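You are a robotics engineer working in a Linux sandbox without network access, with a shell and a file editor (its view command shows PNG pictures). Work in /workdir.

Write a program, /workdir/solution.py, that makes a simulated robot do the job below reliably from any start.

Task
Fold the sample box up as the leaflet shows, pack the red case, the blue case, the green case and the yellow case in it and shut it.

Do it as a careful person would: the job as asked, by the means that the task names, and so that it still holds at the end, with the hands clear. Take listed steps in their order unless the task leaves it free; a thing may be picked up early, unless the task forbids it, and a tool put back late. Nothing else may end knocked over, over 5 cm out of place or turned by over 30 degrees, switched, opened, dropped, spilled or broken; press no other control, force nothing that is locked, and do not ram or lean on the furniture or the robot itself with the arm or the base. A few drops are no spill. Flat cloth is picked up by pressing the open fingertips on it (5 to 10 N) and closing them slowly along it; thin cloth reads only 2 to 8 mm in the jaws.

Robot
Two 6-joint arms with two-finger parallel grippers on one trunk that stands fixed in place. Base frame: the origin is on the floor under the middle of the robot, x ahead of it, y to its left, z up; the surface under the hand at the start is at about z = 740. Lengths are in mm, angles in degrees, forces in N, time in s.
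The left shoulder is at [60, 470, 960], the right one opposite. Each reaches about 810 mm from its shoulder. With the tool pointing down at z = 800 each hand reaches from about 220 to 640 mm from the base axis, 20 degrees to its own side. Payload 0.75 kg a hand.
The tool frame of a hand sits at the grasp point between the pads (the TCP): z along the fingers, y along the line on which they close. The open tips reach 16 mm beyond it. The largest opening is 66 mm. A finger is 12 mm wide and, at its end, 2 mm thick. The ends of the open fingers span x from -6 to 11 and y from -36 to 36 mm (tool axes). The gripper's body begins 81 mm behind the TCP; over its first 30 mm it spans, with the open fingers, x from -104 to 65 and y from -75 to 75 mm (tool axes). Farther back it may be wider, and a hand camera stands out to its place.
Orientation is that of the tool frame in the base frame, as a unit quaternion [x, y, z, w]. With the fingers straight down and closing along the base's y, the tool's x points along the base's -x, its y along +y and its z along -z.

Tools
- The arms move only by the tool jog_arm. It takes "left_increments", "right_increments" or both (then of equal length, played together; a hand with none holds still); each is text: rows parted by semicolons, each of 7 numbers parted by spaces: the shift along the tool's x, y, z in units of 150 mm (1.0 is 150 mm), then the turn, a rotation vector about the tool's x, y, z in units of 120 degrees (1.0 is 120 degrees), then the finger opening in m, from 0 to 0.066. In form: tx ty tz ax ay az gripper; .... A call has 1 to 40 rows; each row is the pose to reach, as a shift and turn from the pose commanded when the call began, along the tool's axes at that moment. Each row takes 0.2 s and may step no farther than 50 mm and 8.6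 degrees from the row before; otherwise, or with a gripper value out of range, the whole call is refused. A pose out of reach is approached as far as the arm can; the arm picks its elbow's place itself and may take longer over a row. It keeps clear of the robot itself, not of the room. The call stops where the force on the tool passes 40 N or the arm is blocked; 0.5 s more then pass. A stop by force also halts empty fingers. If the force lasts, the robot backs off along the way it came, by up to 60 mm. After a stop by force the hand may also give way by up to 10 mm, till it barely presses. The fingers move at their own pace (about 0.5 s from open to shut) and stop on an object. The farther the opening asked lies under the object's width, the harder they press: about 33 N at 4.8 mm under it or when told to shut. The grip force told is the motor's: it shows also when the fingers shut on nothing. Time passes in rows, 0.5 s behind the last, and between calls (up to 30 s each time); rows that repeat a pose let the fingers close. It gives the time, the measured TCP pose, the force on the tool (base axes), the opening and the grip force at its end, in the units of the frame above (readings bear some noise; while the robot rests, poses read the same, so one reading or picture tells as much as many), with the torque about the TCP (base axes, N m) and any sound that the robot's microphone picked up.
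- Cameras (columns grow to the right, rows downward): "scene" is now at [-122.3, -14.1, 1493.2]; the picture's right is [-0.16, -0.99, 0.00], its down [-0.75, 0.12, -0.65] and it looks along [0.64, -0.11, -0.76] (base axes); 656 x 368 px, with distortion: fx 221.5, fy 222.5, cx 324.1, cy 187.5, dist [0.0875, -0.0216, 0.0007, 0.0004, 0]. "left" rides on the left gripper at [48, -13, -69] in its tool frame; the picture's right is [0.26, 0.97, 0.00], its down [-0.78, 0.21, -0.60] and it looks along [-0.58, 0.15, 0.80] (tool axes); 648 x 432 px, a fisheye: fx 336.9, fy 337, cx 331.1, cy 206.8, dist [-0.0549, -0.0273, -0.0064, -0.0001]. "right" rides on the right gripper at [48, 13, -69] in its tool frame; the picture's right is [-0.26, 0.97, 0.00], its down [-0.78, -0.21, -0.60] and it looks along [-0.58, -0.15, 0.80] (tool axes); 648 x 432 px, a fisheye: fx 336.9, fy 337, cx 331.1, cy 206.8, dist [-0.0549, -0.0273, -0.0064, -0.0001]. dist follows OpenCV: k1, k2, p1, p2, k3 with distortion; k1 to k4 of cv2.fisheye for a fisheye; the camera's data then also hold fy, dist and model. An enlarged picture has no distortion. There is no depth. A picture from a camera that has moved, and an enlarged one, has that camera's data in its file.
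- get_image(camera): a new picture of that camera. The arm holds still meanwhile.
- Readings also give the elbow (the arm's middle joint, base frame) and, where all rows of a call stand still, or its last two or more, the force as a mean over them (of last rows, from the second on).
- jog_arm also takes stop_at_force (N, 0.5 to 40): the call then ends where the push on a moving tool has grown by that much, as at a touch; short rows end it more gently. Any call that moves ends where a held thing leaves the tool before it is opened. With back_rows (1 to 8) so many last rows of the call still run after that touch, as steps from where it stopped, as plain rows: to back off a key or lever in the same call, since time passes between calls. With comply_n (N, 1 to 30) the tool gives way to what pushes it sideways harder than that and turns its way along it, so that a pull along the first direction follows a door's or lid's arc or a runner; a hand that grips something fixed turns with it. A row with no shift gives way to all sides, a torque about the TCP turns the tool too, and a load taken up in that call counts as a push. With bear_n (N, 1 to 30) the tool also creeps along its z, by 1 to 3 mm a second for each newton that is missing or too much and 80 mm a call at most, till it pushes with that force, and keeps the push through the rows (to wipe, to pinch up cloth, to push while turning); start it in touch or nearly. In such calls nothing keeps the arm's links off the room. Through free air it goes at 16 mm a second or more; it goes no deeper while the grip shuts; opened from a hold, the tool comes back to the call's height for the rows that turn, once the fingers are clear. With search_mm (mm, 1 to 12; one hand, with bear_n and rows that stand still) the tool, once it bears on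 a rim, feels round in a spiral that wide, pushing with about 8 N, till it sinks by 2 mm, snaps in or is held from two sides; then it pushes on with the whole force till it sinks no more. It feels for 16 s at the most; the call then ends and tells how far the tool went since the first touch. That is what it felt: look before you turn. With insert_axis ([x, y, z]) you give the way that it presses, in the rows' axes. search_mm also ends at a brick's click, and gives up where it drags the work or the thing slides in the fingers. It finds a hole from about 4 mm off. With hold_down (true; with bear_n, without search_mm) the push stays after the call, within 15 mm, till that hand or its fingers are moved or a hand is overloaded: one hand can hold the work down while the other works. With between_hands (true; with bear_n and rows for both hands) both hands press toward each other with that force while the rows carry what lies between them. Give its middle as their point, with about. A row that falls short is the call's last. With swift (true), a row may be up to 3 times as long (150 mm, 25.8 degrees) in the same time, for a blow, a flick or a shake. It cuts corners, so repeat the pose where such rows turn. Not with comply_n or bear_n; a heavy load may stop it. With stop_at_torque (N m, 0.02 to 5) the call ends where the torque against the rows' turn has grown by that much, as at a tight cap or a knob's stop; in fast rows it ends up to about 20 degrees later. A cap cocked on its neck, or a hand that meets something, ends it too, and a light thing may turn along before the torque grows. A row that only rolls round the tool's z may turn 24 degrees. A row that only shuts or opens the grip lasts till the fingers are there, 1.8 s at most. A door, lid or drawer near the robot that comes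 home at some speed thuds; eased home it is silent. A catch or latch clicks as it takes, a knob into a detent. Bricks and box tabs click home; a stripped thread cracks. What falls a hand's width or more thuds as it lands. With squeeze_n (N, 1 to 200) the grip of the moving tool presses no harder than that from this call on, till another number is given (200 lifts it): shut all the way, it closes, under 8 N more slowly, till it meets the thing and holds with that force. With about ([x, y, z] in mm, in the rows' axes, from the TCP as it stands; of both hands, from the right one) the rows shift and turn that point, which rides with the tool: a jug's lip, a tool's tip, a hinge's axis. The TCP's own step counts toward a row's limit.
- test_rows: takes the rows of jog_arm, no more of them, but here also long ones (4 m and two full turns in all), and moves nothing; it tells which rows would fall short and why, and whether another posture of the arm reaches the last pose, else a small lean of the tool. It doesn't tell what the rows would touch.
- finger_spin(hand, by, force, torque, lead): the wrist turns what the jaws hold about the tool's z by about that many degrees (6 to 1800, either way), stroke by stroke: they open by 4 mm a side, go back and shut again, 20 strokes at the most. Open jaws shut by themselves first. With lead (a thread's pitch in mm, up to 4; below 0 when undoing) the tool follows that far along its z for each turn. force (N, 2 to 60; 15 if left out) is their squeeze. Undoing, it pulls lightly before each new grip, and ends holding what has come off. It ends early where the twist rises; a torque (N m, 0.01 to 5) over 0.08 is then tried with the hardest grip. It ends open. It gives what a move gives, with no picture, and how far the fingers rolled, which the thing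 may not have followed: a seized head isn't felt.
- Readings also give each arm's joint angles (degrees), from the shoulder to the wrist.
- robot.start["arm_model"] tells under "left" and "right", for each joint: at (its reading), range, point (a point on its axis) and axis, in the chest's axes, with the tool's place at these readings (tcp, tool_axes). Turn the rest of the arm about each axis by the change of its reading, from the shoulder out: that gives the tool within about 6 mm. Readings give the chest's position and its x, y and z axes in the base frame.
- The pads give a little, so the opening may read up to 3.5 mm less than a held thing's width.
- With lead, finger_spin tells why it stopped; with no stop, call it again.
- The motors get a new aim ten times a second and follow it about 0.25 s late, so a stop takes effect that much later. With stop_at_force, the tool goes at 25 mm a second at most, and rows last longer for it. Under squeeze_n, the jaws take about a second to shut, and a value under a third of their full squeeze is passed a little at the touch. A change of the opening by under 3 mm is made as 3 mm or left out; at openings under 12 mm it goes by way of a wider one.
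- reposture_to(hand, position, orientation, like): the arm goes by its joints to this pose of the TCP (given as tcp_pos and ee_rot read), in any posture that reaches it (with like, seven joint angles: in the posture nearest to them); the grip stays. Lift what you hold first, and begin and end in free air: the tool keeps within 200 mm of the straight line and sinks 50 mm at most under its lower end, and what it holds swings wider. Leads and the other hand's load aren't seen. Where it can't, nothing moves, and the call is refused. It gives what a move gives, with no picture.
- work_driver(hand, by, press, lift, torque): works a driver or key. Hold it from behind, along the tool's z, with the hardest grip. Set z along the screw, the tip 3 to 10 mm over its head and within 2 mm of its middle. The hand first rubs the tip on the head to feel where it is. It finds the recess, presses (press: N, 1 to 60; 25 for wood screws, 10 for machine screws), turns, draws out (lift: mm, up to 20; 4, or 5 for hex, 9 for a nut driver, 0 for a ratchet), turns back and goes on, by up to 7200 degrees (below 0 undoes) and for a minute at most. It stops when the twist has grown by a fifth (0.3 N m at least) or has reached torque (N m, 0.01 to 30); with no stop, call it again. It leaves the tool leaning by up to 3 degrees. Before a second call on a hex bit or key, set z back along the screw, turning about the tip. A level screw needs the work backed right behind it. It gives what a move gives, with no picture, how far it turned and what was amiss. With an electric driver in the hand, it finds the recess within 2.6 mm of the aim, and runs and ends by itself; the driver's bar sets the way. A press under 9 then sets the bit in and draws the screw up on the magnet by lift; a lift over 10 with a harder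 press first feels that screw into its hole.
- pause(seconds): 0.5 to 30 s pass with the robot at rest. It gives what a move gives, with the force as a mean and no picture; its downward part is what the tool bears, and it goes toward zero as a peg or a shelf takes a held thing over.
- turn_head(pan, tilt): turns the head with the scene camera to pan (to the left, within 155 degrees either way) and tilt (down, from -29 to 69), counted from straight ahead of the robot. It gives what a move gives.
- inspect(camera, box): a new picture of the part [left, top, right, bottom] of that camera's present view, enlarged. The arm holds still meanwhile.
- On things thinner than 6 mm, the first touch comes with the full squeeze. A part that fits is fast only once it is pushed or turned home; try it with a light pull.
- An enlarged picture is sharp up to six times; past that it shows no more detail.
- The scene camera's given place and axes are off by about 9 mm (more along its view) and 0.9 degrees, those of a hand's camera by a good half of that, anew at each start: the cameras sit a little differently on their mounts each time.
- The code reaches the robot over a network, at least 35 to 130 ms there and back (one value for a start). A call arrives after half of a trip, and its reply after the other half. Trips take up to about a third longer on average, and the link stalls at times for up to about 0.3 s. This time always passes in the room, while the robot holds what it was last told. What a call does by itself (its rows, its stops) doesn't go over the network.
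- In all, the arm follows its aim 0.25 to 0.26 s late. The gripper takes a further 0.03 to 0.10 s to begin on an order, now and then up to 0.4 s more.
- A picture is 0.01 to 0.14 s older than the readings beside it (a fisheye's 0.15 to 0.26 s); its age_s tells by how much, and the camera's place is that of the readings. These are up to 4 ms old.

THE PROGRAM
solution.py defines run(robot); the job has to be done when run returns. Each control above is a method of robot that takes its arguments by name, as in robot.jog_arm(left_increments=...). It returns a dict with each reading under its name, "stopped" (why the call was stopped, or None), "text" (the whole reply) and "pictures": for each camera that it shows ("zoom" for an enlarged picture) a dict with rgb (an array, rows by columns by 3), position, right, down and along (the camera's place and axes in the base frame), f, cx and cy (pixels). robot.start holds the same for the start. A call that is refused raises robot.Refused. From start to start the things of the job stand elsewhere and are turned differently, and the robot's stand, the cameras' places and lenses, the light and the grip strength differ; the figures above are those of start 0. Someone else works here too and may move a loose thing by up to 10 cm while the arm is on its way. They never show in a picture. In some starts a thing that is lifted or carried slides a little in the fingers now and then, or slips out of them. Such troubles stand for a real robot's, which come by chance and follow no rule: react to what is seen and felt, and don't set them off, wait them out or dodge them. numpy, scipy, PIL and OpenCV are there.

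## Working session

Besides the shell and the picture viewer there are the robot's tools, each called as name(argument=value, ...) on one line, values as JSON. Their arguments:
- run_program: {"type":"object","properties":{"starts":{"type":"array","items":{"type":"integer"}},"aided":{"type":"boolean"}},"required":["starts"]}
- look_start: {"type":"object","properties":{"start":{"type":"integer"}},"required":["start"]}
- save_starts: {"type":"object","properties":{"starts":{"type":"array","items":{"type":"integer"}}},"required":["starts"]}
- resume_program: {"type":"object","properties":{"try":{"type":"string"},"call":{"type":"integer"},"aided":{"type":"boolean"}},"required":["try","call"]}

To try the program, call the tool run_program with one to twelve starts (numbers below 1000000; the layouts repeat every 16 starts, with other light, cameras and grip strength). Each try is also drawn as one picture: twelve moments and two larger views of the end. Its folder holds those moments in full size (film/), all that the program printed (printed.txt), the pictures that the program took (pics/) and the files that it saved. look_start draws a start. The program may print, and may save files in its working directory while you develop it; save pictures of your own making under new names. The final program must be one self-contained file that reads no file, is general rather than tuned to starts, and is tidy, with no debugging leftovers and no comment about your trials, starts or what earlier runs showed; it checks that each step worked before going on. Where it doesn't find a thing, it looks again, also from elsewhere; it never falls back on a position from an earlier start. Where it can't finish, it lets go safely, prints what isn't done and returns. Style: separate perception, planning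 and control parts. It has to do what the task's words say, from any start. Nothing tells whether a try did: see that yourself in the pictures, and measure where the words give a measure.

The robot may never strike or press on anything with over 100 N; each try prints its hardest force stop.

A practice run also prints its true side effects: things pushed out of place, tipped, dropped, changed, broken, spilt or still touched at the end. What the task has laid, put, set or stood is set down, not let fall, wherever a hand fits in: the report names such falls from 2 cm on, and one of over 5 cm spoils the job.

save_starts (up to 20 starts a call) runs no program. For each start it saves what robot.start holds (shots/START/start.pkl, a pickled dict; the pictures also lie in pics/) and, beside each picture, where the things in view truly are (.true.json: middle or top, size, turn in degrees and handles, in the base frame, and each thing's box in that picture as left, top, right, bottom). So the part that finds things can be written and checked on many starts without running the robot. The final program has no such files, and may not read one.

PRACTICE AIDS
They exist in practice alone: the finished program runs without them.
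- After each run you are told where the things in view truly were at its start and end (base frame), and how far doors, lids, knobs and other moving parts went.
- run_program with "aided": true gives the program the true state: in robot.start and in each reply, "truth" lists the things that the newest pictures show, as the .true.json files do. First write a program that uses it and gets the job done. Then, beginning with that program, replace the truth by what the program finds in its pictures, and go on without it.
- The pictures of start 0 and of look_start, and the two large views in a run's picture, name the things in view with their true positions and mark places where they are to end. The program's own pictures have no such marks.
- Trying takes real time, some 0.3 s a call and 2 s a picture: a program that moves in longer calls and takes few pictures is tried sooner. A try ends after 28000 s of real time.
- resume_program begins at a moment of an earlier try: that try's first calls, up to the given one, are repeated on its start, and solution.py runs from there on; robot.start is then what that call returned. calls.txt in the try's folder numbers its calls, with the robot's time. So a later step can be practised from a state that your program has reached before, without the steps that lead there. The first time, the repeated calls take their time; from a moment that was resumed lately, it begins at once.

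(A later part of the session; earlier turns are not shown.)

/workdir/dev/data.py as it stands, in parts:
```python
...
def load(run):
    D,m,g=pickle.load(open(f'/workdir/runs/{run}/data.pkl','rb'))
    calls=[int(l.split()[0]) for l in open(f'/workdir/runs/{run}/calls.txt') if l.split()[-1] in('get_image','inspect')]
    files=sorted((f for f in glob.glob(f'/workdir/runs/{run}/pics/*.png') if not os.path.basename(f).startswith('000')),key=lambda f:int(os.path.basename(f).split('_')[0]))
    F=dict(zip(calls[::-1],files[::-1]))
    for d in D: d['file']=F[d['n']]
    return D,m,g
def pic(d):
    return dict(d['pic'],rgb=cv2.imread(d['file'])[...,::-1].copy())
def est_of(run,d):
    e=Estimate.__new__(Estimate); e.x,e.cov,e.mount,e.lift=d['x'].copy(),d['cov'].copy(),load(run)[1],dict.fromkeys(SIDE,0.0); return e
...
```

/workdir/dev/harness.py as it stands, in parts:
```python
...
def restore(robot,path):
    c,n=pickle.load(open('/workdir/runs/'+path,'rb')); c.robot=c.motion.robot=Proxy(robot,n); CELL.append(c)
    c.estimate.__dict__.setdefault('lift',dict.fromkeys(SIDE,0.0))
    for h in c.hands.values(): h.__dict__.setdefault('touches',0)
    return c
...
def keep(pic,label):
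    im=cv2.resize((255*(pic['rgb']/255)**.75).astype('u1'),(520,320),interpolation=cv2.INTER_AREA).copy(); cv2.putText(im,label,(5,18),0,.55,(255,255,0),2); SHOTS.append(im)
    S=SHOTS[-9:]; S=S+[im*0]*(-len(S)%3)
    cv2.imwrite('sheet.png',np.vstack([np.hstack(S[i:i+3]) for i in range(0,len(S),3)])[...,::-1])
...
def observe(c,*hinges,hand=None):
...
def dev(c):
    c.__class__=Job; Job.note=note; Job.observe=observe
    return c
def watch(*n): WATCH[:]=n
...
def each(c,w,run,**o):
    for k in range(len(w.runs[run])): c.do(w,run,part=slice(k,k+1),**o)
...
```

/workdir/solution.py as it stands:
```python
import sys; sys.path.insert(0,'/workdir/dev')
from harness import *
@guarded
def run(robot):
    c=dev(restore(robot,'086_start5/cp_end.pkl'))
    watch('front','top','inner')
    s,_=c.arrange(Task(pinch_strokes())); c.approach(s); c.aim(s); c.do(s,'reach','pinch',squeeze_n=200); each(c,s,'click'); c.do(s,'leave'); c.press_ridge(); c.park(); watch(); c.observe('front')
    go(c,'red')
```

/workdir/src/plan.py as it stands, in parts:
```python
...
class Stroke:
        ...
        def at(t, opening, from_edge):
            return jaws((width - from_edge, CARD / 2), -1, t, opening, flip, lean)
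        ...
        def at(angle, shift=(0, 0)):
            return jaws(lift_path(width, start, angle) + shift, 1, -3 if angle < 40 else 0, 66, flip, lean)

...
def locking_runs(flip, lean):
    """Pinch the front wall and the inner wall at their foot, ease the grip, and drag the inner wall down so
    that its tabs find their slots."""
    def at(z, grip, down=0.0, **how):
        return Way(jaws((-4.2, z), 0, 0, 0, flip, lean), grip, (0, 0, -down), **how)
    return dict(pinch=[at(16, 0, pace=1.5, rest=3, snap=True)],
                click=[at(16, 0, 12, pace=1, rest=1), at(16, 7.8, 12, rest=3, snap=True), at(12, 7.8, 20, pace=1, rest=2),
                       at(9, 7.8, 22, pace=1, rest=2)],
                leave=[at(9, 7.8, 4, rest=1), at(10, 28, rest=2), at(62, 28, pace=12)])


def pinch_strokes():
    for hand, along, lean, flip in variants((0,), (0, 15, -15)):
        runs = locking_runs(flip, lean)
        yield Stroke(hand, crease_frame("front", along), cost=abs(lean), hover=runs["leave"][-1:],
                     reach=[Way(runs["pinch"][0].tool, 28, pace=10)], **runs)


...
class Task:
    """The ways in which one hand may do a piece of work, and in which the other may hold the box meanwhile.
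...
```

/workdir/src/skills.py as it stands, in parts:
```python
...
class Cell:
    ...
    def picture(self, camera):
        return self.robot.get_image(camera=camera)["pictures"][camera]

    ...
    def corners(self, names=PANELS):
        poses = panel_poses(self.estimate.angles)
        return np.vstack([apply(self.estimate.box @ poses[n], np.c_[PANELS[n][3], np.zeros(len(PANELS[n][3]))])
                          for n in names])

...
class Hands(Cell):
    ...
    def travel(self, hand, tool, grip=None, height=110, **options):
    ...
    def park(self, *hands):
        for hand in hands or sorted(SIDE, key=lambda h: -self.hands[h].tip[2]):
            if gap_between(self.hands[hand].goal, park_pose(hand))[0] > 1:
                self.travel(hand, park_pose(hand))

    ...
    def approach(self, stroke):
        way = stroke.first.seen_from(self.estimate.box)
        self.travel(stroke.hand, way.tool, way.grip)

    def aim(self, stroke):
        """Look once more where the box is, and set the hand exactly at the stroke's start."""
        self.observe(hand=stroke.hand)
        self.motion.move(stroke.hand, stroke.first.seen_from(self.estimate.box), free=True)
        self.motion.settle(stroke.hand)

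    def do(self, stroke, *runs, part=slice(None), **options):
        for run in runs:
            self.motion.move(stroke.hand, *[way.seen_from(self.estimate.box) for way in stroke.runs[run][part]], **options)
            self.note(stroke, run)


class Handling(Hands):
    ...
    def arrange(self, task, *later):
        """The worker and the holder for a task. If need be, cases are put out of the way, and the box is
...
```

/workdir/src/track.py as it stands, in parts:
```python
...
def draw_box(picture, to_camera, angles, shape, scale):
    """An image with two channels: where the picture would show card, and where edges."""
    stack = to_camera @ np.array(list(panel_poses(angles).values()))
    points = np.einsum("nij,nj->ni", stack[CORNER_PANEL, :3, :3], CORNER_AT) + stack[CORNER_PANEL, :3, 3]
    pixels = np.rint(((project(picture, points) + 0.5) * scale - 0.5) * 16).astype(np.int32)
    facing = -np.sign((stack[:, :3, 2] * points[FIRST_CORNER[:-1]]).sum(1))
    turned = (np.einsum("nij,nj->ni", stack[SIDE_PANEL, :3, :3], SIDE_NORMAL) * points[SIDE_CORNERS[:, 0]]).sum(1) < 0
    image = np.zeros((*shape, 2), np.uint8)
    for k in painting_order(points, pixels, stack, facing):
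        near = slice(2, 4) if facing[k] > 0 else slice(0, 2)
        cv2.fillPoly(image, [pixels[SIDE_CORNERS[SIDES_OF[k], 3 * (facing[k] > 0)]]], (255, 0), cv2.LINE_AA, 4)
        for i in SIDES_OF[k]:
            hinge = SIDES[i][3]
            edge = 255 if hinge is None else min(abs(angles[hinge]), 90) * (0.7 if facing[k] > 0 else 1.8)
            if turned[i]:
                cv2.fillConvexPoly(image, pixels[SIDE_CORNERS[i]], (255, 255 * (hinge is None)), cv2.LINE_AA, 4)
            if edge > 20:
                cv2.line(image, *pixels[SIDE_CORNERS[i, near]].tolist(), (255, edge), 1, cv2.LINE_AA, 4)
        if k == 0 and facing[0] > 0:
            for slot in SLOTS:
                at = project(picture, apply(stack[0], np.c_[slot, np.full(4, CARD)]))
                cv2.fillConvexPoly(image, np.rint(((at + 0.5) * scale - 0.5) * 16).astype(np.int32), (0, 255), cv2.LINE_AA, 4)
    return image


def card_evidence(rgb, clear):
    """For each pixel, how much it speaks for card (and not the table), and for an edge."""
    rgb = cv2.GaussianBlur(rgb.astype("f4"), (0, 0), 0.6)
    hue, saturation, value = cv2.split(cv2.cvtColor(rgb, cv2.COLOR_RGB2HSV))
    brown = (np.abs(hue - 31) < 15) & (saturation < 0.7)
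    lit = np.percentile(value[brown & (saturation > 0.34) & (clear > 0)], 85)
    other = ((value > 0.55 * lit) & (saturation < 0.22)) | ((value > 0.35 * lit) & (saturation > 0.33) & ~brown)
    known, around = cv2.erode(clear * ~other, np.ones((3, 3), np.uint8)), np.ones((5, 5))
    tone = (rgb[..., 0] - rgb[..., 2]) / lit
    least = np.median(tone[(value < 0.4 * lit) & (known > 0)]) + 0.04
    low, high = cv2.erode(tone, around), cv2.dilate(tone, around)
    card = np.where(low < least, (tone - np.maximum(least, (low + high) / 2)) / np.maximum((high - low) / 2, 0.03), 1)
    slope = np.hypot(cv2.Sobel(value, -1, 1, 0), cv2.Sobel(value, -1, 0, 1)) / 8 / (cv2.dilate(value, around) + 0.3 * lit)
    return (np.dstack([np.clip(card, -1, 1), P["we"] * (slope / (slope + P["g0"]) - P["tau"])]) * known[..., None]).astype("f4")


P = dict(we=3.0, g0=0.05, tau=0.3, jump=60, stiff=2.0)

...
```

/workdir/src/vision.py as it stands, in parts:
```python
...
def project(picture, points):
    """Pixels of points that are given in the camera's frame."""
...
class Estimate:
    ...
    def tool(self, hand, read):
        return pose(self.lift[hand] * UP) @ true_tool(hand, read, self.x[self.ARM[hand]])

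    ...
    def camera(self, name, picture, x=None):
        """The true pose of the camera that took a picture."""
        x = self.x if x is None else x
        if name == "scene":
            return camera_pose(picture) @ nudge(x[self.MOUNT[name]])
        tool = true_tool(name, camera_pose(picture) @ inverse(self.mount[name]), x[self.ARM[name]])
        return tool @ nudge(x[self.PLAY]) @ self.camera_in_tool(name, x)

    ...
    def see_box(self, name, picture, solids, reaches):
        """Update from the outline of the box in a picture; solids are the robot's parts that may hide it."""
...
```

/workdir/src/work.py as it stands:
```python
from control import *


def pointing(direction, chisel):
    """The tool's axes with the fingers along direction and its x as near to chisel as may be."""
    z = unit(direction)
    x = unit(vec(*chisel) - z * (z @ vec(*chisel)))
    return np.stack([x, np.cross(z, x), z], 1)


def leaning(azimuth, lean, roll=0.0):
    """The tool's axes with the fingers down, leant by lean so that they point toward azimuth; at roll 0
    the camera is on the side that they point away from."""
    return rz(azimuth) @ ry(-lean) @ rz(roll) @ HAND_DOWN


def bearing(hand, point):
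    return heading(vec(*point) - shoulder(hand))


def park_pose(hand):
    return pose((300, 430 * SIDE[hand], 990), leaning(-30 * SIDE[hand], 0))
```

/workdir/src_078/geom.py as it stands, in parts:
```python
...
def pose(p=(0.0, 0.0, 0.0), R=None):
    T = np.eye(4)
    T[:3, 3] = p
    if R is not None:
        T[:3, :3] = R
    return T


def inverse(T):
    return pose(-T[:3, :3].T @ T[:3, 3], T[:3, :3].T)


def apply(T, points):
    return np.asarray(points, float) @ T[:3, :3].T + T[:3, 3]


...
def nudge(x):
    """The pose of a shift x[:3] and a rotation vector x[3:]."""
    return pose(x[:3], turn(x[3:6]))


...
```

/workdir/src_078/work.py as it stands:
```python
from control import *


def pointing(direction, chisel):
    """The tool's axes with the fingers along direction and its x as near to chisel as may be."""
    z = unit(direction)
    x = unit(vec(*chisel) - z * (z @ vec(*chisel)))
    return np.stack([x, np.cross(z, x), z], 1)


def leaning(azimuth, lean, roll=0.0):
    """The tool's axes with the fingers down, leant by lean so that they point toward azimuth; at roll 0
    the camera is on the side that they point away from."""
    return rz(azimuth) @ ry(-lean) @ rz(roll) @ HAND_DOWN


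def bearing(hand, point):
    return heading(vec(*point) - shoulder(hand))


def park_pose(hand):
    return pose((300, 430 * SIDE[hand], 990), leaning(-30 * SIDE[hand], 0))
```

```bash
cd /workdir; sed -i 's/cv2.LINE_AA/cv2.LINE_8/g; s|(tone - np.maximum(least, (low + high) / 2)) / np.maximum((high - low) / 2, 0.03)|(tone - np.maximum(least, low + P["half"] * (high - low))) / np.maximum((high - low) / 3, 0.03)|; s/P = dict(/P = dict(half=0.3, /' src/track.py; cd dev;  export OMP_NUM_THREADS=1 OPENBLAS_NUM_THREADS=1; python3 t4.py | cut -c1-330; python3 t4.py we=1.5 | tail -1;  python3 t4.py we=6 | tail -1
```

```text
086_start0 8 [ 0.1  0.6 -0.4] side+ 43/20 336
086_start0 131 [-0.2 -0.6 -0.9] wing+ 79/5 1605
086_start0 134 [-0.2 -0.2 -0. ] wing+ 59/30 921
086_start0 142 [ 0.3 -1.2  0.2] flap 20/25 216
086_start0 165 [ 0.1 -0.2  0.1] back 87/87 lid 97/95 flap 68/84 646
086_start3 5 [ 1.   0.  -0.2] side+ 19/23 165
086_start3 61 [ 2.  -0.1 -0.1] front -3/-0 top 4/5 inner 10/4 1046
086_start3 118 [ 0.9 -0.2 -0.8] wing+ 61/28 3969
086_start3 146 [ 1.9 -1.6 -0.8] back 89/91 lid 70/67 662
086_start3 147 [ 1.5 -1.6 -1. ] back 89/91 lid 72/69 683
086_start3 148 [ 1.5 -1.6 -1. ] back 88/90 lid 74/70 791
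086_start3 149 [ 1.5  1.4 -0.4] back 91/87 lid 94/95 flap 51/84 993
086_start5 69 [ 0.8 -0.8  0.4] front 43/47 top 55/52 inner 8/6 1176
086_start6 12 [ 1.   1.  -0.1] side+ 15/19 785
086_start6 53 [ 1.6  0.5 -0.7] front -1/-0 top 8/11 inner 6/-1 2692
086_start6 93 [ 0.7 -0.4 -1. ] wing+ 82/0 4148
086_start6 96 [ 0.5 -0.4 -1. ] wing+ 82/1 3675
086_start6 99 [-0.5  0.6 -1. ] wing+ 79/4 2656
086_start6 102 [ 0.5  0.6 -0.6] wing+ 62/29 1586
086_start6 140 [ 0.4  0.8 -0.4] back 9/6 lid -4/-1 flap 67/66 3407
086_start6 145 [ 0.4  0.8 -0.4] back 9/6 lid -4/-1 flap 68/66 3264
086_start6 150 [0.4 0.8 0.6] back 9/6 lid -3/-1 flap 68/66 255
076_start1 5 [ 0.6 -1.2 -0.6] side+ 55/20 994
076_start1 66 [ 0.8 -1.   0.1] front -2/-0 top 11/10 inner 5/0 675
076_start1 96 [-0.1 -1.1 -0.3] front 55/51 top 46/54 inner 62/59 1374
076_start1 101 [-0.5 -1.1 -0.9] front 54/51 top 47/54 inner 62/59 2674
076_start1 111 [ 0.4 -2.1  0.3] front 53/51 top 50/54 inner 68/59 886
076_start2 28 [ 1.4 -0.4  0.4] side- 78/81 498
076_start2 62 [ 1.4 -0.6  0.2] front 51/51 top 94/55 inner 11/57 933
076_start2 67 [ 0.4 -0.6 -0.4] front 51/51 top 92/54 inner 11/57 1248
076_start2 72 [ 0.9 -1.1 -0.4] front 52/51 top 92/53 inner 10/58 1056
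076_start2 77 [ 0.7 -0.1  0.2] front 50/51 top 97/53 inner 7/58 513
076_start2 82 [ 1.4 -0.7  0.2] front 51/51 top 96/53 inner 7/58 986
076_start2 87 [ 1.4 -0.9 -0.4] front 51/51 top 96/54 inner 9/57 1763
076_start2 92 [ 0.9 -0.9  0.1] front 52/51 top 100/54 inner 2/57 535
076_start2 97 [ 0.3 -0.9 -0.8] front 52/51 top 97/54 inner 5/57 1509
076_start2 102 [ 1.  -0.9 -0.2] front 51/51 top 98/54 inner 5/57 1418
072_start10 13 [ 0.9 -0.5 -0.2] side+ 69/66 479
074_start10 51 [ 1.3 -0.2 -0.5] wing- 88/91 2742
074_start10 67 [ 1.  -0.4  0.2] flap 22/18 787
074_start10 82 [ 0.2 -0.4 -0.3] back 42/40 lid -3/-0 flap 69/65 1124
074_start10 90 [-0.1 -0.6 -0.2] back 87/87 lid 96/95 flap 76/85 761
277 t 0.22128206211737347 248.5451263537906
x 1.1/3 y 0.7/2 yaw 0.5/1 front 1.0/4 top 9.0/46 inner 10.3/55 back 0.5/4 lid 0.5/3 flap 2.4/34 side+ 2.9/35 front ear+ 4.4/10 back ear+ 1.4/5 wing+ 9.9/81 side- 2.2/11 front ear- 4.3/16 back ear- 1.6/8 wing- 1.1/4
x 1.2/3 y 0.7/2 yaw 0.5/1 front 1.0/4 top 14.8/49 inner 17.2/63 back 0.5/3 lid 0.7/4 flap 2.3/28 side+ 2.6/35 front ear+ 4.4/9 back ear+ 1.4/5 wing+ 9.0/82 side- 2.4/11 front ear- 4.8/17 back ear- 1.4/9 wing- 1.2/4
x 1.2/5 y 0.7/2 yaw 0.5/1 front 1.1/4 top 9.2/47 inner 10.5/55 back 0.8/6 lid 1.1/7 flap 3.1/38 side+ 3.0/35 front ear+ 4.8/10 back ear+ 1.6/5 wing+ 10.3/81 side- 2.3/11 front ear- 5.0/20 back ear- 1.3/7 wing- 1.0/3
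```

```bash
cd /workdir; grep -n -A28 "^def roll_strokes" src_078/plan.py | tail -12; grep -n "astride" src_078/plan.py src_old/plan.py | head; grep -n -B2 -A12 "== front$\|== front t" runs/086_start5/out.txt | cut -c1-170 | head -5;  awk '/== front t/,0' runs/086_start5/out.txt | grep -v "leave\|reach" | cut -c1-170 | head -40; cat runs/087_start5/out.txt | cut -c1-200 | head -12
```

```text
275-            opening = (CARD / 2 - point[0]) / cos(slope)
276-            return Way(jaws(point, -1, -slope, opening, flip, lean), opening, (-3, 0, -5 * sin(top + inner)), 4)
277-
278-        def astride(x, z, slope, opening, squeeze=0.0, **how):
279-            return Way(jaws((x, z), -1, slope, opening, flip, lean), opening - squeeze, **how)
280-        end = on_inner_wall(0, 1, start, INNER_H)
281-        scoop = [shut(on_inner_wall(*angles, INNER_H) - grip * ramp, (-1.5, 0, 0)) for angles, grip in
282-                 (((0, 1, start), end[1] - 1), ((6, 5, 22), 13), ((14, 10, 28), 15), ((30, 10, 30), 16))]
283-        rise = [shut(on_inner_wall(front, 12, 24, radius), (-2.5, 0, 0)) for front, radius in ((45, 26), (60, 18), (74, 9))]
284-        yield Stroke(hand, crease_frame("front", along), cost=abs(lean),
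285-                     hover=[shut((end[0] + 8, 11))],
286-                     fold=[shut((end[0] + 8, 1.5))] + scoop + rise,
src_078/plan.py:278:        def astride(x, z, slope, opening, squeeze=0.0, **how):
src_078/plan.py:293:                     swing=[astride(x, 12 + 0.12 * (x + 23.5), slope, 3.5 - x, squeeze, pace=1.5)
src_078/plan.py:295:                     pinch=[astride(-8.5, 16, 0, 8.6, 8.6, pace=2, rest=2)],
src_078/plan.py:296:                     click=[astride(-8.5, z, 0, 8.6, 8.6, force=(0, 0, -force), pace=1, rest=2)
src_078/plan.py:298:                     leave=[astride(-8.5, 12, 0, 8.6, 8.6, rest=1), astride(-17, 12, 0, 26, rest=2), astride(-17, 62, 0, 26, pace=12)])
86-sync [347. -65.  11.] tilt 0 fe-:81
87-CHECKPOINT front_ear- call 335
88:== front t 598.4
89-   r press tip [24.  -3.2 -3.9] off [ 3.7 -3.2 -3.9] F [ 0.1  3.  20.3] w 53.1 0.5  
90-   r tilt tip [17.6 -3.9 12.6] off [ 4.  -3.9 -3.2] F [ 5.  -7.1 24.6] w 50.4 6.2  
== front t 598.4
   r press tip [24.  -3.2 -3.9] off [ 3.7 -3.2 -3.9] F [ 0.1  3.  20.3] w 53.1 0.5  
   r tilt tip [17.6 -3.9 12.6] off [ 4.  -3.9 -3.2] F [ 5.  -7.1 24.6] w 50.4 6.2  
sync [348. -64.  11.] tilt 0 top:8
   l pinch tip [ 1.2 -0.4  5.9] off [ 1.2 -0.4  0.5] F [ 1.4 -1.9 -0.3] w 1.8 32.9  
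   l press tip [ 0.8 -0.3  5.3] off [ 0.8 -0.3  2.5] F [ 1.  -3.6 18. ] w 2.1 17.3  
   r stand tip [-2.2 -3.  53.7] off [-2.5 -3.  -1.7] F [ 0.7 -2.3  0.5] w 36.0 0.0  
   r crease tip [ -3.1 -10.6  23.7] off [  3.8 -10.6 -13.4] F [ 0.2 -1.2  0.4] w 21.0 0.0  
   r back tip [42.1  0.9 54.6] off [ 0.2  0.9 -0.7] F [-0.5  1.9 -0.7] w 40.2 0.0  
sync [348. -62.  11.] tilt 0 top:9 side+:83
   l pinch tip [-0.6 -0.8  8.3] off [-0.5 -0.8  2.9] F [ 0.9 -2.2 -0.6] w 1.8 32.9  
   l press tip [-1.3 -0.7  8.1] off [-1.2 -0.7  5.3] F [-1.4  2.5 23.6] w 2.1 17.3  
   r stand tip [-0.5 -1.  54.8] off [-0.8 -1.  -0.7] F [ 2.9 -1.3  1.5] w 36.3 0.1  
   r crease tip [-7.8 -3.1 36.2] off [-0.9 -3.1 -0.9] F [ 2.6 -0.9 14.9] w 24.0 8.2  
   r back tip [42.3 -0.3 54.9] off [ 0.3 -0.3 -0.3] F [-1.4  1.6 -1.4] w 39.6 0.1  
sync [346. -60.  11.] tilt 0 front:47 top:52 inner:6 be+:88 side-:81
   l pinch tip [-1.  -1.1  6. ] off [-1.  -1.1  0.6] F [ 2.4 -3.   0.3] w 1.8 32.9  
   l press tip [-1.7 -0.7  5.4] off [-1.6 -0.7  2.6] F [-0.2  1.3 19.8] w 2.1 17.0  
   r stand tip [-11.4  -0.4  44.1] off [-0.2 -0.4 -1.7] F [ 2.6 -2.9  2.1] w 48.3 1.5  
   ( stopped in row 30 (right hand): the held thing left the tool; the commanded pose is now the measured one )
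   r roll tip [-12.7   1.1  15.9] off [-2.5  1.1  2.1] F [ 4.2 -3.   8.6] w 27.0 2.9  
   r swing tip [-6.4  1.  16.9] off [-4.1  1.   2.6] F [-2.5  2.6  0.8] w 11.7 23.0  
   r pinch tip [-4.8  1.3 17.2] off [-0.6  1.3  1.2] F [-2.1  4.4 -0.6] w 8.1 33.2  
   r click tip [-4.9  1.4 16.7] off [-0.7  1.4  6.7] F [ 1.5 -2.5 30.1] w 8.1 33.1  
sync [345. -59.  11.] tilt 0 front:90 top:70 inner:107 side+:92 fe+:90 side-:88 fe-:90
   r press tip [ -2.1 -75.4  46. ] off [-2.1 -3.3 -1.9] F [-2.  -0.8 24.8] w 20.1 0.1  
sync [345. -59.  11.] tilt 0 front:90 top:70 inner:106
   r press tip [ -1.6 -74.3  46.2] off [-1.6 -2.2 -1.7] F [-1.1 -1.  26.5] w 19.8 0.0  
sync [345. -59.  11.] tilt 0 front:90 top:70 inner:106
   r press tip [ -2.1 -75.2  46. ] off [-2.1 -3.1 -1.9] F [-1.7 -0.6 26.6] w 19.8 0.1  
sync [345. -59.  11.] tilt 0 front:90 top:71 inner:106
   r press tip [ -1.3 -74.5  45.9] off [-1.3 -2.4 -2. ] F [-0.3 -0.3 24.1] w 20.1 0.1  
sync [345. -59.  11.] tilt 0 front:90 top:71 inner:105
   r press tip [ -0.5 -76.4  45.8] off [-0.5 -4.3 -2.1] F [-1.3 -1.2 26.9] w 19.8 0.0  
sync [345. -59.  11.] tilt 0 front:89 top:71 inner:105
   r press tip [ -2.8 -72.7  46.2] off [-2.8 -0.6 -1.7] F [ 1.6 -0.2 25. ] w 19.8 0.0  
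sync [345. -59.  11.] tilt 0 front:89 top:71 inner:105
Traceback (most recent call last):
  File "/workdir/dev/harness.py", line 44, in run
    try: f(robot)
sync [ 317. -465. -149.] tilt 35 front:86 top:66 inner:76 side+:88
== red t 945.6
```

```bash
cd /workdir; for r in 086_start0 086_start3 086_start6; do awk '/== front t/,/== red/' runs/$r/out.txt | grep "swing\|pinch\|click\|sync" | cut -c1-170 | tail -7; echo; done; cat runs/085_start2/solution.py; cat runs/085_start2/out.txt | cut -c1-200|head -20
```

```text
   l pinch tip [0.2 1.5 7.3] off [0.3 1.5 1.8] F [ 1.2 -1.7 -0.6] w 2.0 32.8  
   r swing tip [-3.3 -1.  17.3] off [-1.1 -1.   3.1] F [-1.  -0.   0.6] w 8.4 24.7  
   r pinch tip [-3.7 -1.2 17.4] off [ 0.5 -1.2  1.4] F [-1.3  1.7 -0.7] w 8.4 24.0  
   r click tip [-3.1 -0.6 16.2] off [ 1.1 -0.6  6.2] F [ 2.2 -3.2 29.2] w 8.4 24.7  
   r leave tip [-2.8 -1.  63. ] off [ 1.2 -1.   1. ] F [ 0.5  0.5 -1.3] w 26.4 0.1 click, click 
sync [342. -17.  12.] tilt 0 front:89 top:80 inner:99 side+:92 fe+:90 fe-:90
sync [341. -18.  11.] tilt 0 front:89 top:89 inner:90

sync [339. -54.   2.] tilt 0 front:47 top:52 inner:8 side+:82 be+:80 side-:81
   l pinch tip [-1.  -0.5  6.7] off [-0.8 -0.5  0.2] F [ 1.   0.1 -0.5] w 2.0 16.4  
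   r swing tip [-5.9 -0.5 16. ] off [-3.6 -0.5  1.7] F [-3.5 -0.3 -0.8] w 12.6 22.1  
   r pinch tip [-4.3 -0.3 15.9] off [-0.1 -0.3 -0.1] F [-1.2  2.1 -1.5] w 8.8 11.7  
   r click tip [-3.8  0.1 13.9] off [0.4 0.1 3.9] F [ 1.5 -2.4 33.2] w 8.5 26.9 click, click 
sync [335. -52.   2.] tilt 0 front:89 top:81 inner:98 side+:92 fe+:90 side-:89 fe-:90
sync [335. -52.   2.] tilt 0 front:89 top:89 inner:90

   l pinch tip [-0.6 -0.2  5.4] off [-0.6 -0.2 -0. ] F [ 0.7 -1.5 -0.3] w 2.0 33.4  
   r swing tip [-4.8  0.3 17.9] off [-2.6  0.3  3.6] F [-2.7  1.8  1.4] w 8.7 20.4  
   r pinch tip [-5.   0.4 18. ] off [-0.8  0.4  2. ] F [-1.6  1.8  0.7] w 8.3 32.8  
   r click tip [-5.1  0.4 17.1] off [-0.9  0.4  7.1] F [ 1.4 -1.6 29.2] w 8.3 32.8  
sync [354. -46.   9.] tilt 0 front:90 top:76 inner:102 side+:92 fe+:90 side-:88 fe-:90
   r press tip [ -3.  -72.4  47. ] off [-3.  -0.3 -0.9] F [-0.8 -0.6 28.8] w 19.7 0.1 click, click 
sync [354. -46.   9.] tilt 0 front:89 top:89 inner:90

import sys; sys.path.insert(0,'/workdir/dev')
from harness import *
@guarded
def run(robot):
    c=dev(restore_any(robot,'creased'))
    w,h=c.stand_front(); c.do(w,'roll')
    watch('front','top','inner')
    c.do(w,'swing','pinch'); checkpoint(c,'pinch')
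    c.do(w,'click',part=slice(0,2))
    c.do(w,'click',part=slice(1,2),squeeze_n=6)
    c.do(w,'click',part=slice(2,3))
    c.release(w,h); c.park(); c.observe('front','top','inner')
    c.press_ridge(); c.park(); c.observe('front','top','inner')
restored [(np.float64(1.099999999999909), '084_start2/cp_creased.pkl'), (np.float64(14.910000000000034), '083_start2/cp_creased.pkl')]
   l reach tip [8.2 2.8 3.6] off [-1.7  2.8 -2.7] F [-2.5  4.   4.1] w 36.5 0.2  
   l pinch tip [-1.8  1.2  5. ] off [-1.7  1.2 -0.4] F [ 0.7 -0.8 -0.2] w 2.0 32.1  
   l press tip [-1.4  1.1  4.4] off [-1.3  1.1  1.6] F [-1.5  2.5 22.3] w 2.0 16.7  
   r stand tip [-12.7  -1.7  34.5] off [ 0.6 -1.7 -5. ] F [ 2.7 -2.8  3.5] w 48.2 0.3  
   r roll tip [-11.7  -1.3  13.3] off [-1.5 -1.3 -0.4] F [ 3.5 -4.   6.1] w 27.5 2.3  
   r swing tip [-3.3 -1.  14.6] off [-1.  -1.   0.3] F [-2.1  1.7 -0.8] w 8.8 16.7  [90.4, 70.9, 109.2, [376.0, -25.0]]
   r pinch tip [-3.4 -0.9 15.1] off [ 0.8 -0.9 -0.9] F [-3.1  2.7 -2.7] w 8.2 22.9  [90.0, 69.2, 110.8, [376.0, -25.0]]
CHECKPOINT pinch call 410
   r click tip [-3.2 -0.7 14.7] off [ 1.  -0.7  0.7] F [ 1.6 -1.  21.1] w 8.5 22.5  [90.0, 70.7, 109.5, [376.0, -25.0]]
   r click tip [-3.2 -0.7 14.6] off [ 1.  -0.7  0.6] F [ 1.3  0.1 20.8] w 8.5 22.3  [90.0, 71.7, 108.5, [376.0, -25.0]]
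   r click tip [-3.1 -0.5 14. ] off [ 1.1 -0.5  4. ] F [ 2.6 -3.2 26.9] w 8.5 22.2  [90.0, 75.5, 104.9, [376.0, -25.0]]
   r leave tip [-4.8  0.6 64.8] off [-0.8  0.6  2.8] F [-0.4 -0.4 -1.9] w 26.5 0.0  [89.6, 76.2, 102.6, [376.0, -25.0]]
   l leave tip [ 4.1  0.  56.3] off [2.2 0.  2.4] F [ 0.2 -0.8 -1.7] w 20.2 0.1  [89.5, 76.5, 102.3, [375.0, -24.0]]
sync [377. -20.   9.] tilt 0 front:90 top:76 inner:102 side+:92 fe+:90 fe-:90
   r press tip [ -2.7 -73.8  47.1] off [-2.7 -1.7 -0.8] F [-0.8 -0.9 28.5] w 20.0 0.0 click, click [90.6, 88.8, 90.3, [375.0, -24.0]]
   r leave tip [  0.3 -70.2  77.1] off [0.3 1.9 4.2] F [-0.9 -0.3 -0.5] w 20.5 0.0  [89.3, 88.8, 90.3, [375.0, -23.0]]
sync [377. -20.   9.] tilt 0 front:89 top:89 inner:90
CHECKPOINT end call 445
```

```bash
cd /workdir; python3 - <<'E'
s=open('src/plan.py').read()
old=s[s.index('    return dict(pinch=[at(16, 0, pace=1.5'):s.index('def pinch_strokes')]
s=s.replace(old,'''    return dict(pinch=[at(16, 0, pace=1.5, rest=3, snap=True)],
                click=[at(16, 0, 6, pace=1, rest=5), at(14, 0, 14, pace=1, rest=2), at(12, 0, 22, pace=1, rest=2)],
                leave=[at(11, 0, 2, rest=1), at(11, 14, rest=2), at(11, 28, rest=2), at(62, 28, pace=12)])


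''')
open('src/plan.py','w').write(s)
E
cat > solution.py <<'E'
import sys; sys.path.insert(0,'/workdir/dev')
from harness import *
@guarded
def run(robot):
    c=dev(restore(robot,'086_start5/cp_end.pkl'))
    watch('front','top','inner')
    s,_=c.arrange(Task(pinch_strokes())); c.approach(s); c.aim(s); c.do(s,'reach','pinch',squeeze_n=200); each(c,s,'click',squeeze_n=10); each(c,s,'leave'); c.park(); c.observe('front')
    for h in SIDE:
        c.travel(h,pose((300, 430 * SIDE[h], 990), leaning(-95 * SIDE[h], 0)),66)
    for h in SIDE:
        p=c.picture(h); keep(p,h)
        px=project(p,apply(inverse(c.estimate.camera(h,p)),c.corners())); lo,hi=px.min(0)-8,px.max(0)+8
        r=robot.inspect(camera=h,box=[int(v) for v in (*np.maximum(lo,0),*np.minimum(hi,(648,432)))]); z=r['pictures']['zoom']; keep(z,h)
        print(lo,hi,{k:v for k,v in p.items() if k!='rgb'},{k:v for k,v in z.items() if k!='rgb'},z['rgb'].shape,list(r))
    keep(c.picture('scene'),'scene')
E
```

```text
(no output)
```

resume_program(try="086_start5", call=529, aided=true)

```text
start 5: the program ran to its end; ended at 942 s after 38 calls; force stops 0; side effects: none; picture: runs/088_start5/film.png
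truly, at the start (base frame, mm): sample box middle [351.0, -157.0, 741.0], turned 32.0 degrees; red case middle [304.0, -405.0, 749.0], turned 62.0 degrees; sample box inside top [350.0, -155.0, 743.0], turned 32.0 degrees; blue case middle [624.0, -335.0, 749.0], turned 89.0 degrees; green case middle [291.0, 227.0, 749.0], turned -54.0 degrees; yellow case middle [491.0, 348.0, 749.0], turned -16.0 degrees; sample box inner wall middle [431.0, -284.0, 741.0], turned to 0.0 degrees (shut 90.0, open 0.0); sample box wall top middle [417.0, -263.0, 741.0], turned to -0.0 degrees (shut 90.0, open 0.0); sample box front wall middle [404.0, -241.0, 741.0], turned to -0.0 degrees (shut 90.0, open 0.0); sample box left front ear middle [308.0, -303.0, 741.0], turned to -0.0 degrees (shut 90.0, open 0.0); sample box right front ear middle [502.0, -183.0, 741.0], turned to -0.0 degrees (shut 90.0, open 0.0); sample box right lid wing middle [336.0, 65.0, 741.0], turned to 0.0 degrees (shut 90.0, open 0.0); sample box lid middle [249.0, 7.0, 741.0], turned to -0.0 degrees (shut 90.0, open 0.0); sample box lid flap middle [202.0, 83.0, 741.0], turned to 0.0 degrees (shut 90.0, open 0.0); sample box right back ear middle [396.0, -13.0, 741.0], turned to 0.0 degrees (shut 90.0, open 0.0); sample box back wall middle [299.0, -72.0, 741.0], turned to -0.0 degrees (shut 90.0, open 0.0)
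truly, at the end (base frame, mm): sample box middle [347.0, -66.0, 742.0], turned 11.0 degrees; red case middle [304.0, -405.0, 749.0], turned 62.0 degrees; sample box inside top [346.0, -64.0, 743.0], turned 11.0 degrees; blue case middle [624.0, -335.0, 749.0], turned 89.0 degrees; green case middle [381.0, 395.0, 749.0], turned 0.0 degrees; yellow case middle [491.0, 348.0, 749.0], turned -16.0 degrees; sample box lid flap middle [291.0, 212.0, 742.0], turned to 0.3 degrees (shut 90.0, open 0.0); sample box wall top middle [361.0, -138.0, 787.0], turned to 80.8 degrees (shut 90.0, open 0.0); sample box front wall middle [362.0, -141.0, 764.0], turned to 89.4 degrees (shut 90.0, open 0.0); sample box inner wall middle [360.0, -134.0, 765.0], turned to 98.2 degrees (shut 90.0, open 0.0); sample box right lid wing middle [410.0, 147.0, 742.0], turned to 0.4 degrees (shut 90.0, open 0.0); sample box lid middle [309.0, 124.0, 741.0], turned to 0.0 degrees (shut 90.0, open 0.0); sample box left lid wing middle [206.0, 106.0, 742.0], turned to 0.3 degrees (shut 90.0, open 0.0); sample box left side middle [256.0, -84.0, 764.0], turned to 88.7 degrees (shut 90.0, open 0.0)
truly, parts that move: sample box inner wall turns from 90 (shut) to 0 (open) degrees: 0 at the start, 0 to 109.6 on the way, 98.2 at the end; sample box wall top turns from 90 (shut) to 0 (open) degrees: -0 at the start, -0 to 81.3 on the way, 80.8 at the end; sample box front wall turns from 90 (shut) to 0 (open) degrees: -0 at the start, -0 to 90 on the way, 89.4 at the end; sample box left front ear turns from 90 (shut) to 0 (open) degrees: -0 at the start, -0 to 89.6 on the way, 89.6 at the end; sample box right front ear turns from 90 (shut) to 0 (open) degrees: -0 at the start, -0 to 89.6 on the way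, 89.6 at the end; sample box right lid wing turns from 90 (shut) to 0 (open) degrees: 0 at the start, 0 to 0.4 on the way, 0.4 at the end; sample box lid turns from 90 (shut) to 0 (open) degrees: -0 at the start, -0.1 to -0 on the way, 0 at the end; sample box lid flap turns from 90 (shut) to 0 (open) degrees: 0 at the start, 0 to 0.3 on the way, 0.3 at the end
```

```bash
cd /workdir; cat runs/088*/out.txt | cut -c1-900; cp runs/088*/sheet.png s.png
```

```text
   r reach tip [-4.2 -0.9 16.3] off [-0.  -0.9  0.3] F [-0.6  1.1  0.5] w 29.1 0.1  [89.4, 70.6, 104.8, [347.0, -65.0]]
   r pinch tip [-4.1 -0.7 15.7] off [ 0.1 -0.7 -0.3] F [-2.1  1.1  5.7] w 8.1 33.4  [90.0, 70.5, 109.6, [347.0, -65.0]]
   r click tip [-4.1 -0.6 15.7] off [ 0.1 -0.6 -0.3] F [-0.  -2.   5.4] w 8.7 11.4  [89.9, 70.6, 109.4, [347.0, -65.0]]
   r click tip [-4.  -0.5 14.7] off [ 0.2 -0.5  0.7] F [-1.5 -0.6 13.2] w 8.7 11.7  [89.6, 78.8, 101.6, [347.0, -65.0]]
   r click tip [-3.7 -1.6  9.6] off [ 0.5 -1.6 -2.4] F [-2.7  2.  13.2] w 9.0 9.7 click, click [89.6, 81.3, 99.1, [347.0, -65.0]]
   r leave tip [-3.7 -1.6  9.5] off [ 0.5 -1.6 -1.5] F [-1.2 -2.2  6.5] w 9.0 9.5  [89.6, 81.3, 99.1, [347.0, -65.0]]
   r leave tip [-2.3 -1.8  8. ] off [ 1.9 -1.8 -3. ] F [-0.3  0.1  1.2] w 13.8 0.1  [89.5, 80.8, 98.2, [347.0, -66.0]]
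   r leave tip [-4.5  1.3 12.9] off [-0.3  1.3  1.9] F [-0.3 -1.1 -1.4] w 27.9 0.0  [89.4, 80.8, 98.2, [347.0, -66.0]]
   r leave tip [-5.1  0.9 62.5] off [-0.9  0.9  0.5] F [-0.5 -0.1 -1. ] w 27.9 0.0  [89.4, 80.8, 98.2, [347.0, -66.0]]
sync [345. -60.  11.] tilt 0 front:89 top:81 inner:98
[200.9 193.2] [400.5 380.6] {'position': array([ 290.3,  474.6, 1060. ]), 'right': array([1. , 0.2, 0. ]), 'down': array([ 0.1, -0.8,  0.6]), 'along': array([ 0.1, -0.6, -0.8]), 'f': 336.9, 'cx': 331.1, 'cy': 206.8, 'fy': 337.0, 'dist': array([-0.1, -0. , -0. , -0. ]), 'model': 'fisheye', 'age_s': 0.208} {'position': array([ 290.3,  474.6, 1060. ]), 'right': array([1. , 0.2, 0. ]), 'down': array([ 0.1, -0.8,  0.6]), 'along': array([ 0.1, -0.6, -0.8]), 'f': 916.2, 'cx': 433.3, 'cy': 57.8, 'age_s': 0.211} (648, 648, 3) ['stopped', 'text', '2.72 times; it has an f, cx and cy of its own', 'truth', 'pictures']
[256.5 241.9] [449.9 383.9] {'position': array([ 288.2, -483.7, 1064.2]), 'right': array([-1. ,  0.2, -0. ]), 'down': array([0.2, 0.8, 0.6]), 'along': array([ 0.1,  0.5, -0.8]), 'f': 336.9, 'cx': 331.1, 'cy': 206.8, 'fy': 337.0, 'dist': array([-0.1, -0. , -0. , -0. ]), 'model': 'fisheye', 'age_s': 0.17} {'position': array([ 288.2, -483.7, 1064.2]), 'right': array([-1. ,  0.2, -0. ]), 'down': array([0.2, 0.8, 0.6]), 'along': array([ 0.1,  0.5, -0.8]), 'f': 956.1, 'cx': 245.9, 'cy': -25.1, 'age_s': 0.193} (648, 648, 3) ['stopped', 'text', '2.84 times; it has an f, cx and cy of its own', 'truth', 'pictures']
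CHECKPOINT end call 565
```

View /workdir/s.png

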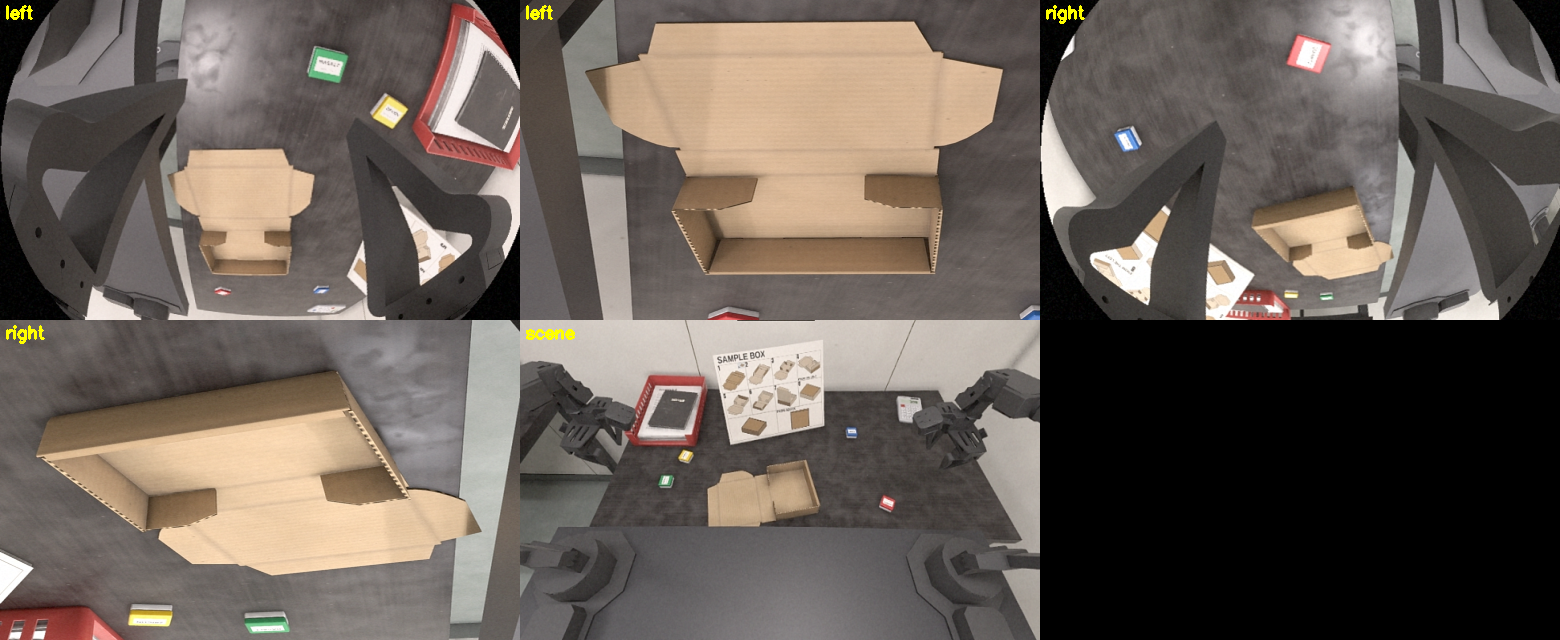

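```bash
cd /workdir; cat > dev/t5.py <<'E'
from data import *
from track import *
for run in ('086_start0','086_start3','086_start5','086_start6'):
    D,m,g=load(run); out=[]
    for k,d in enumerate(D):
        if d['cam']=='scene': continue
        h=d['cam']; e=est_of(run,d); p=pic(d)
        tip0=apply(inverse(e.box)@e.tool(h,d['tools'][h][0]),TIP)
        e.cov[42:45,42:45]+=np.diag([1,1,.1])
        n,ex=e.see_box(h,p,d['solids'],(12,8,5,3,3))
        tip1=apply(inverse(e.box)@e.tool(h,d['tools'][h][0])@nudge(e.x[e.PLAY]),TIP)
        out.append((h=='left',n,ex,*(tip1-tip0)))
    o=np.array(out)
    for s in (1,0):
        q=o[(o[:,0]==s)&(o[:,1]>15)]
        print(run,s,len(q),(o[:,0]==s).sum(),'mean',q[:,3:].mean(0),'sd',q[:,3:].std(0),'max',np.abs(q[:,3:]).max(0))
E
cd dev; python3 t5.py
```

```text
086_start0 1 30 31 mean [-0.9 -0.6  0.9] sd [1.1 1.4 0.9] max [3.2 3.2 3. ]
086_start0 0 20 28 mean [-0.3 -0.8  0.4] sd [1.1 0.8 0.5] max [2.3 2.  1.6]
086_start3 1 25 26 mean [-1.3  0.6  0.4] sd [1.4 1.  0.6] max [5.  2.8 1.4]
086_start3 0 21 27 mean [-0.8 -0.3  0.2] sd [1.1 1.  0.5] max [2.7 2.  1.1]
086_start5 1 12 13 mean [ 0.9 -0.4  0.4] sd [0.9 0.5 0.5] max [2.8 1.8 1.5]
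086_start5 0 20 22 mean [ 0.1 -0.8  0.5] sd [0.8 1.3 0.6] max [1.6 3.3 1.6]
086_start6 1 29 29 mean [-1.3 -0.3 -0.3] sd [1.9 0.8 0.7] max [5.7 2.4 2. ]
086_start6 0 22 26 mean [-0.6 -0.2  0.2] sd [1.1 0.6 0.5] max [3.  1.3 1.2]
```

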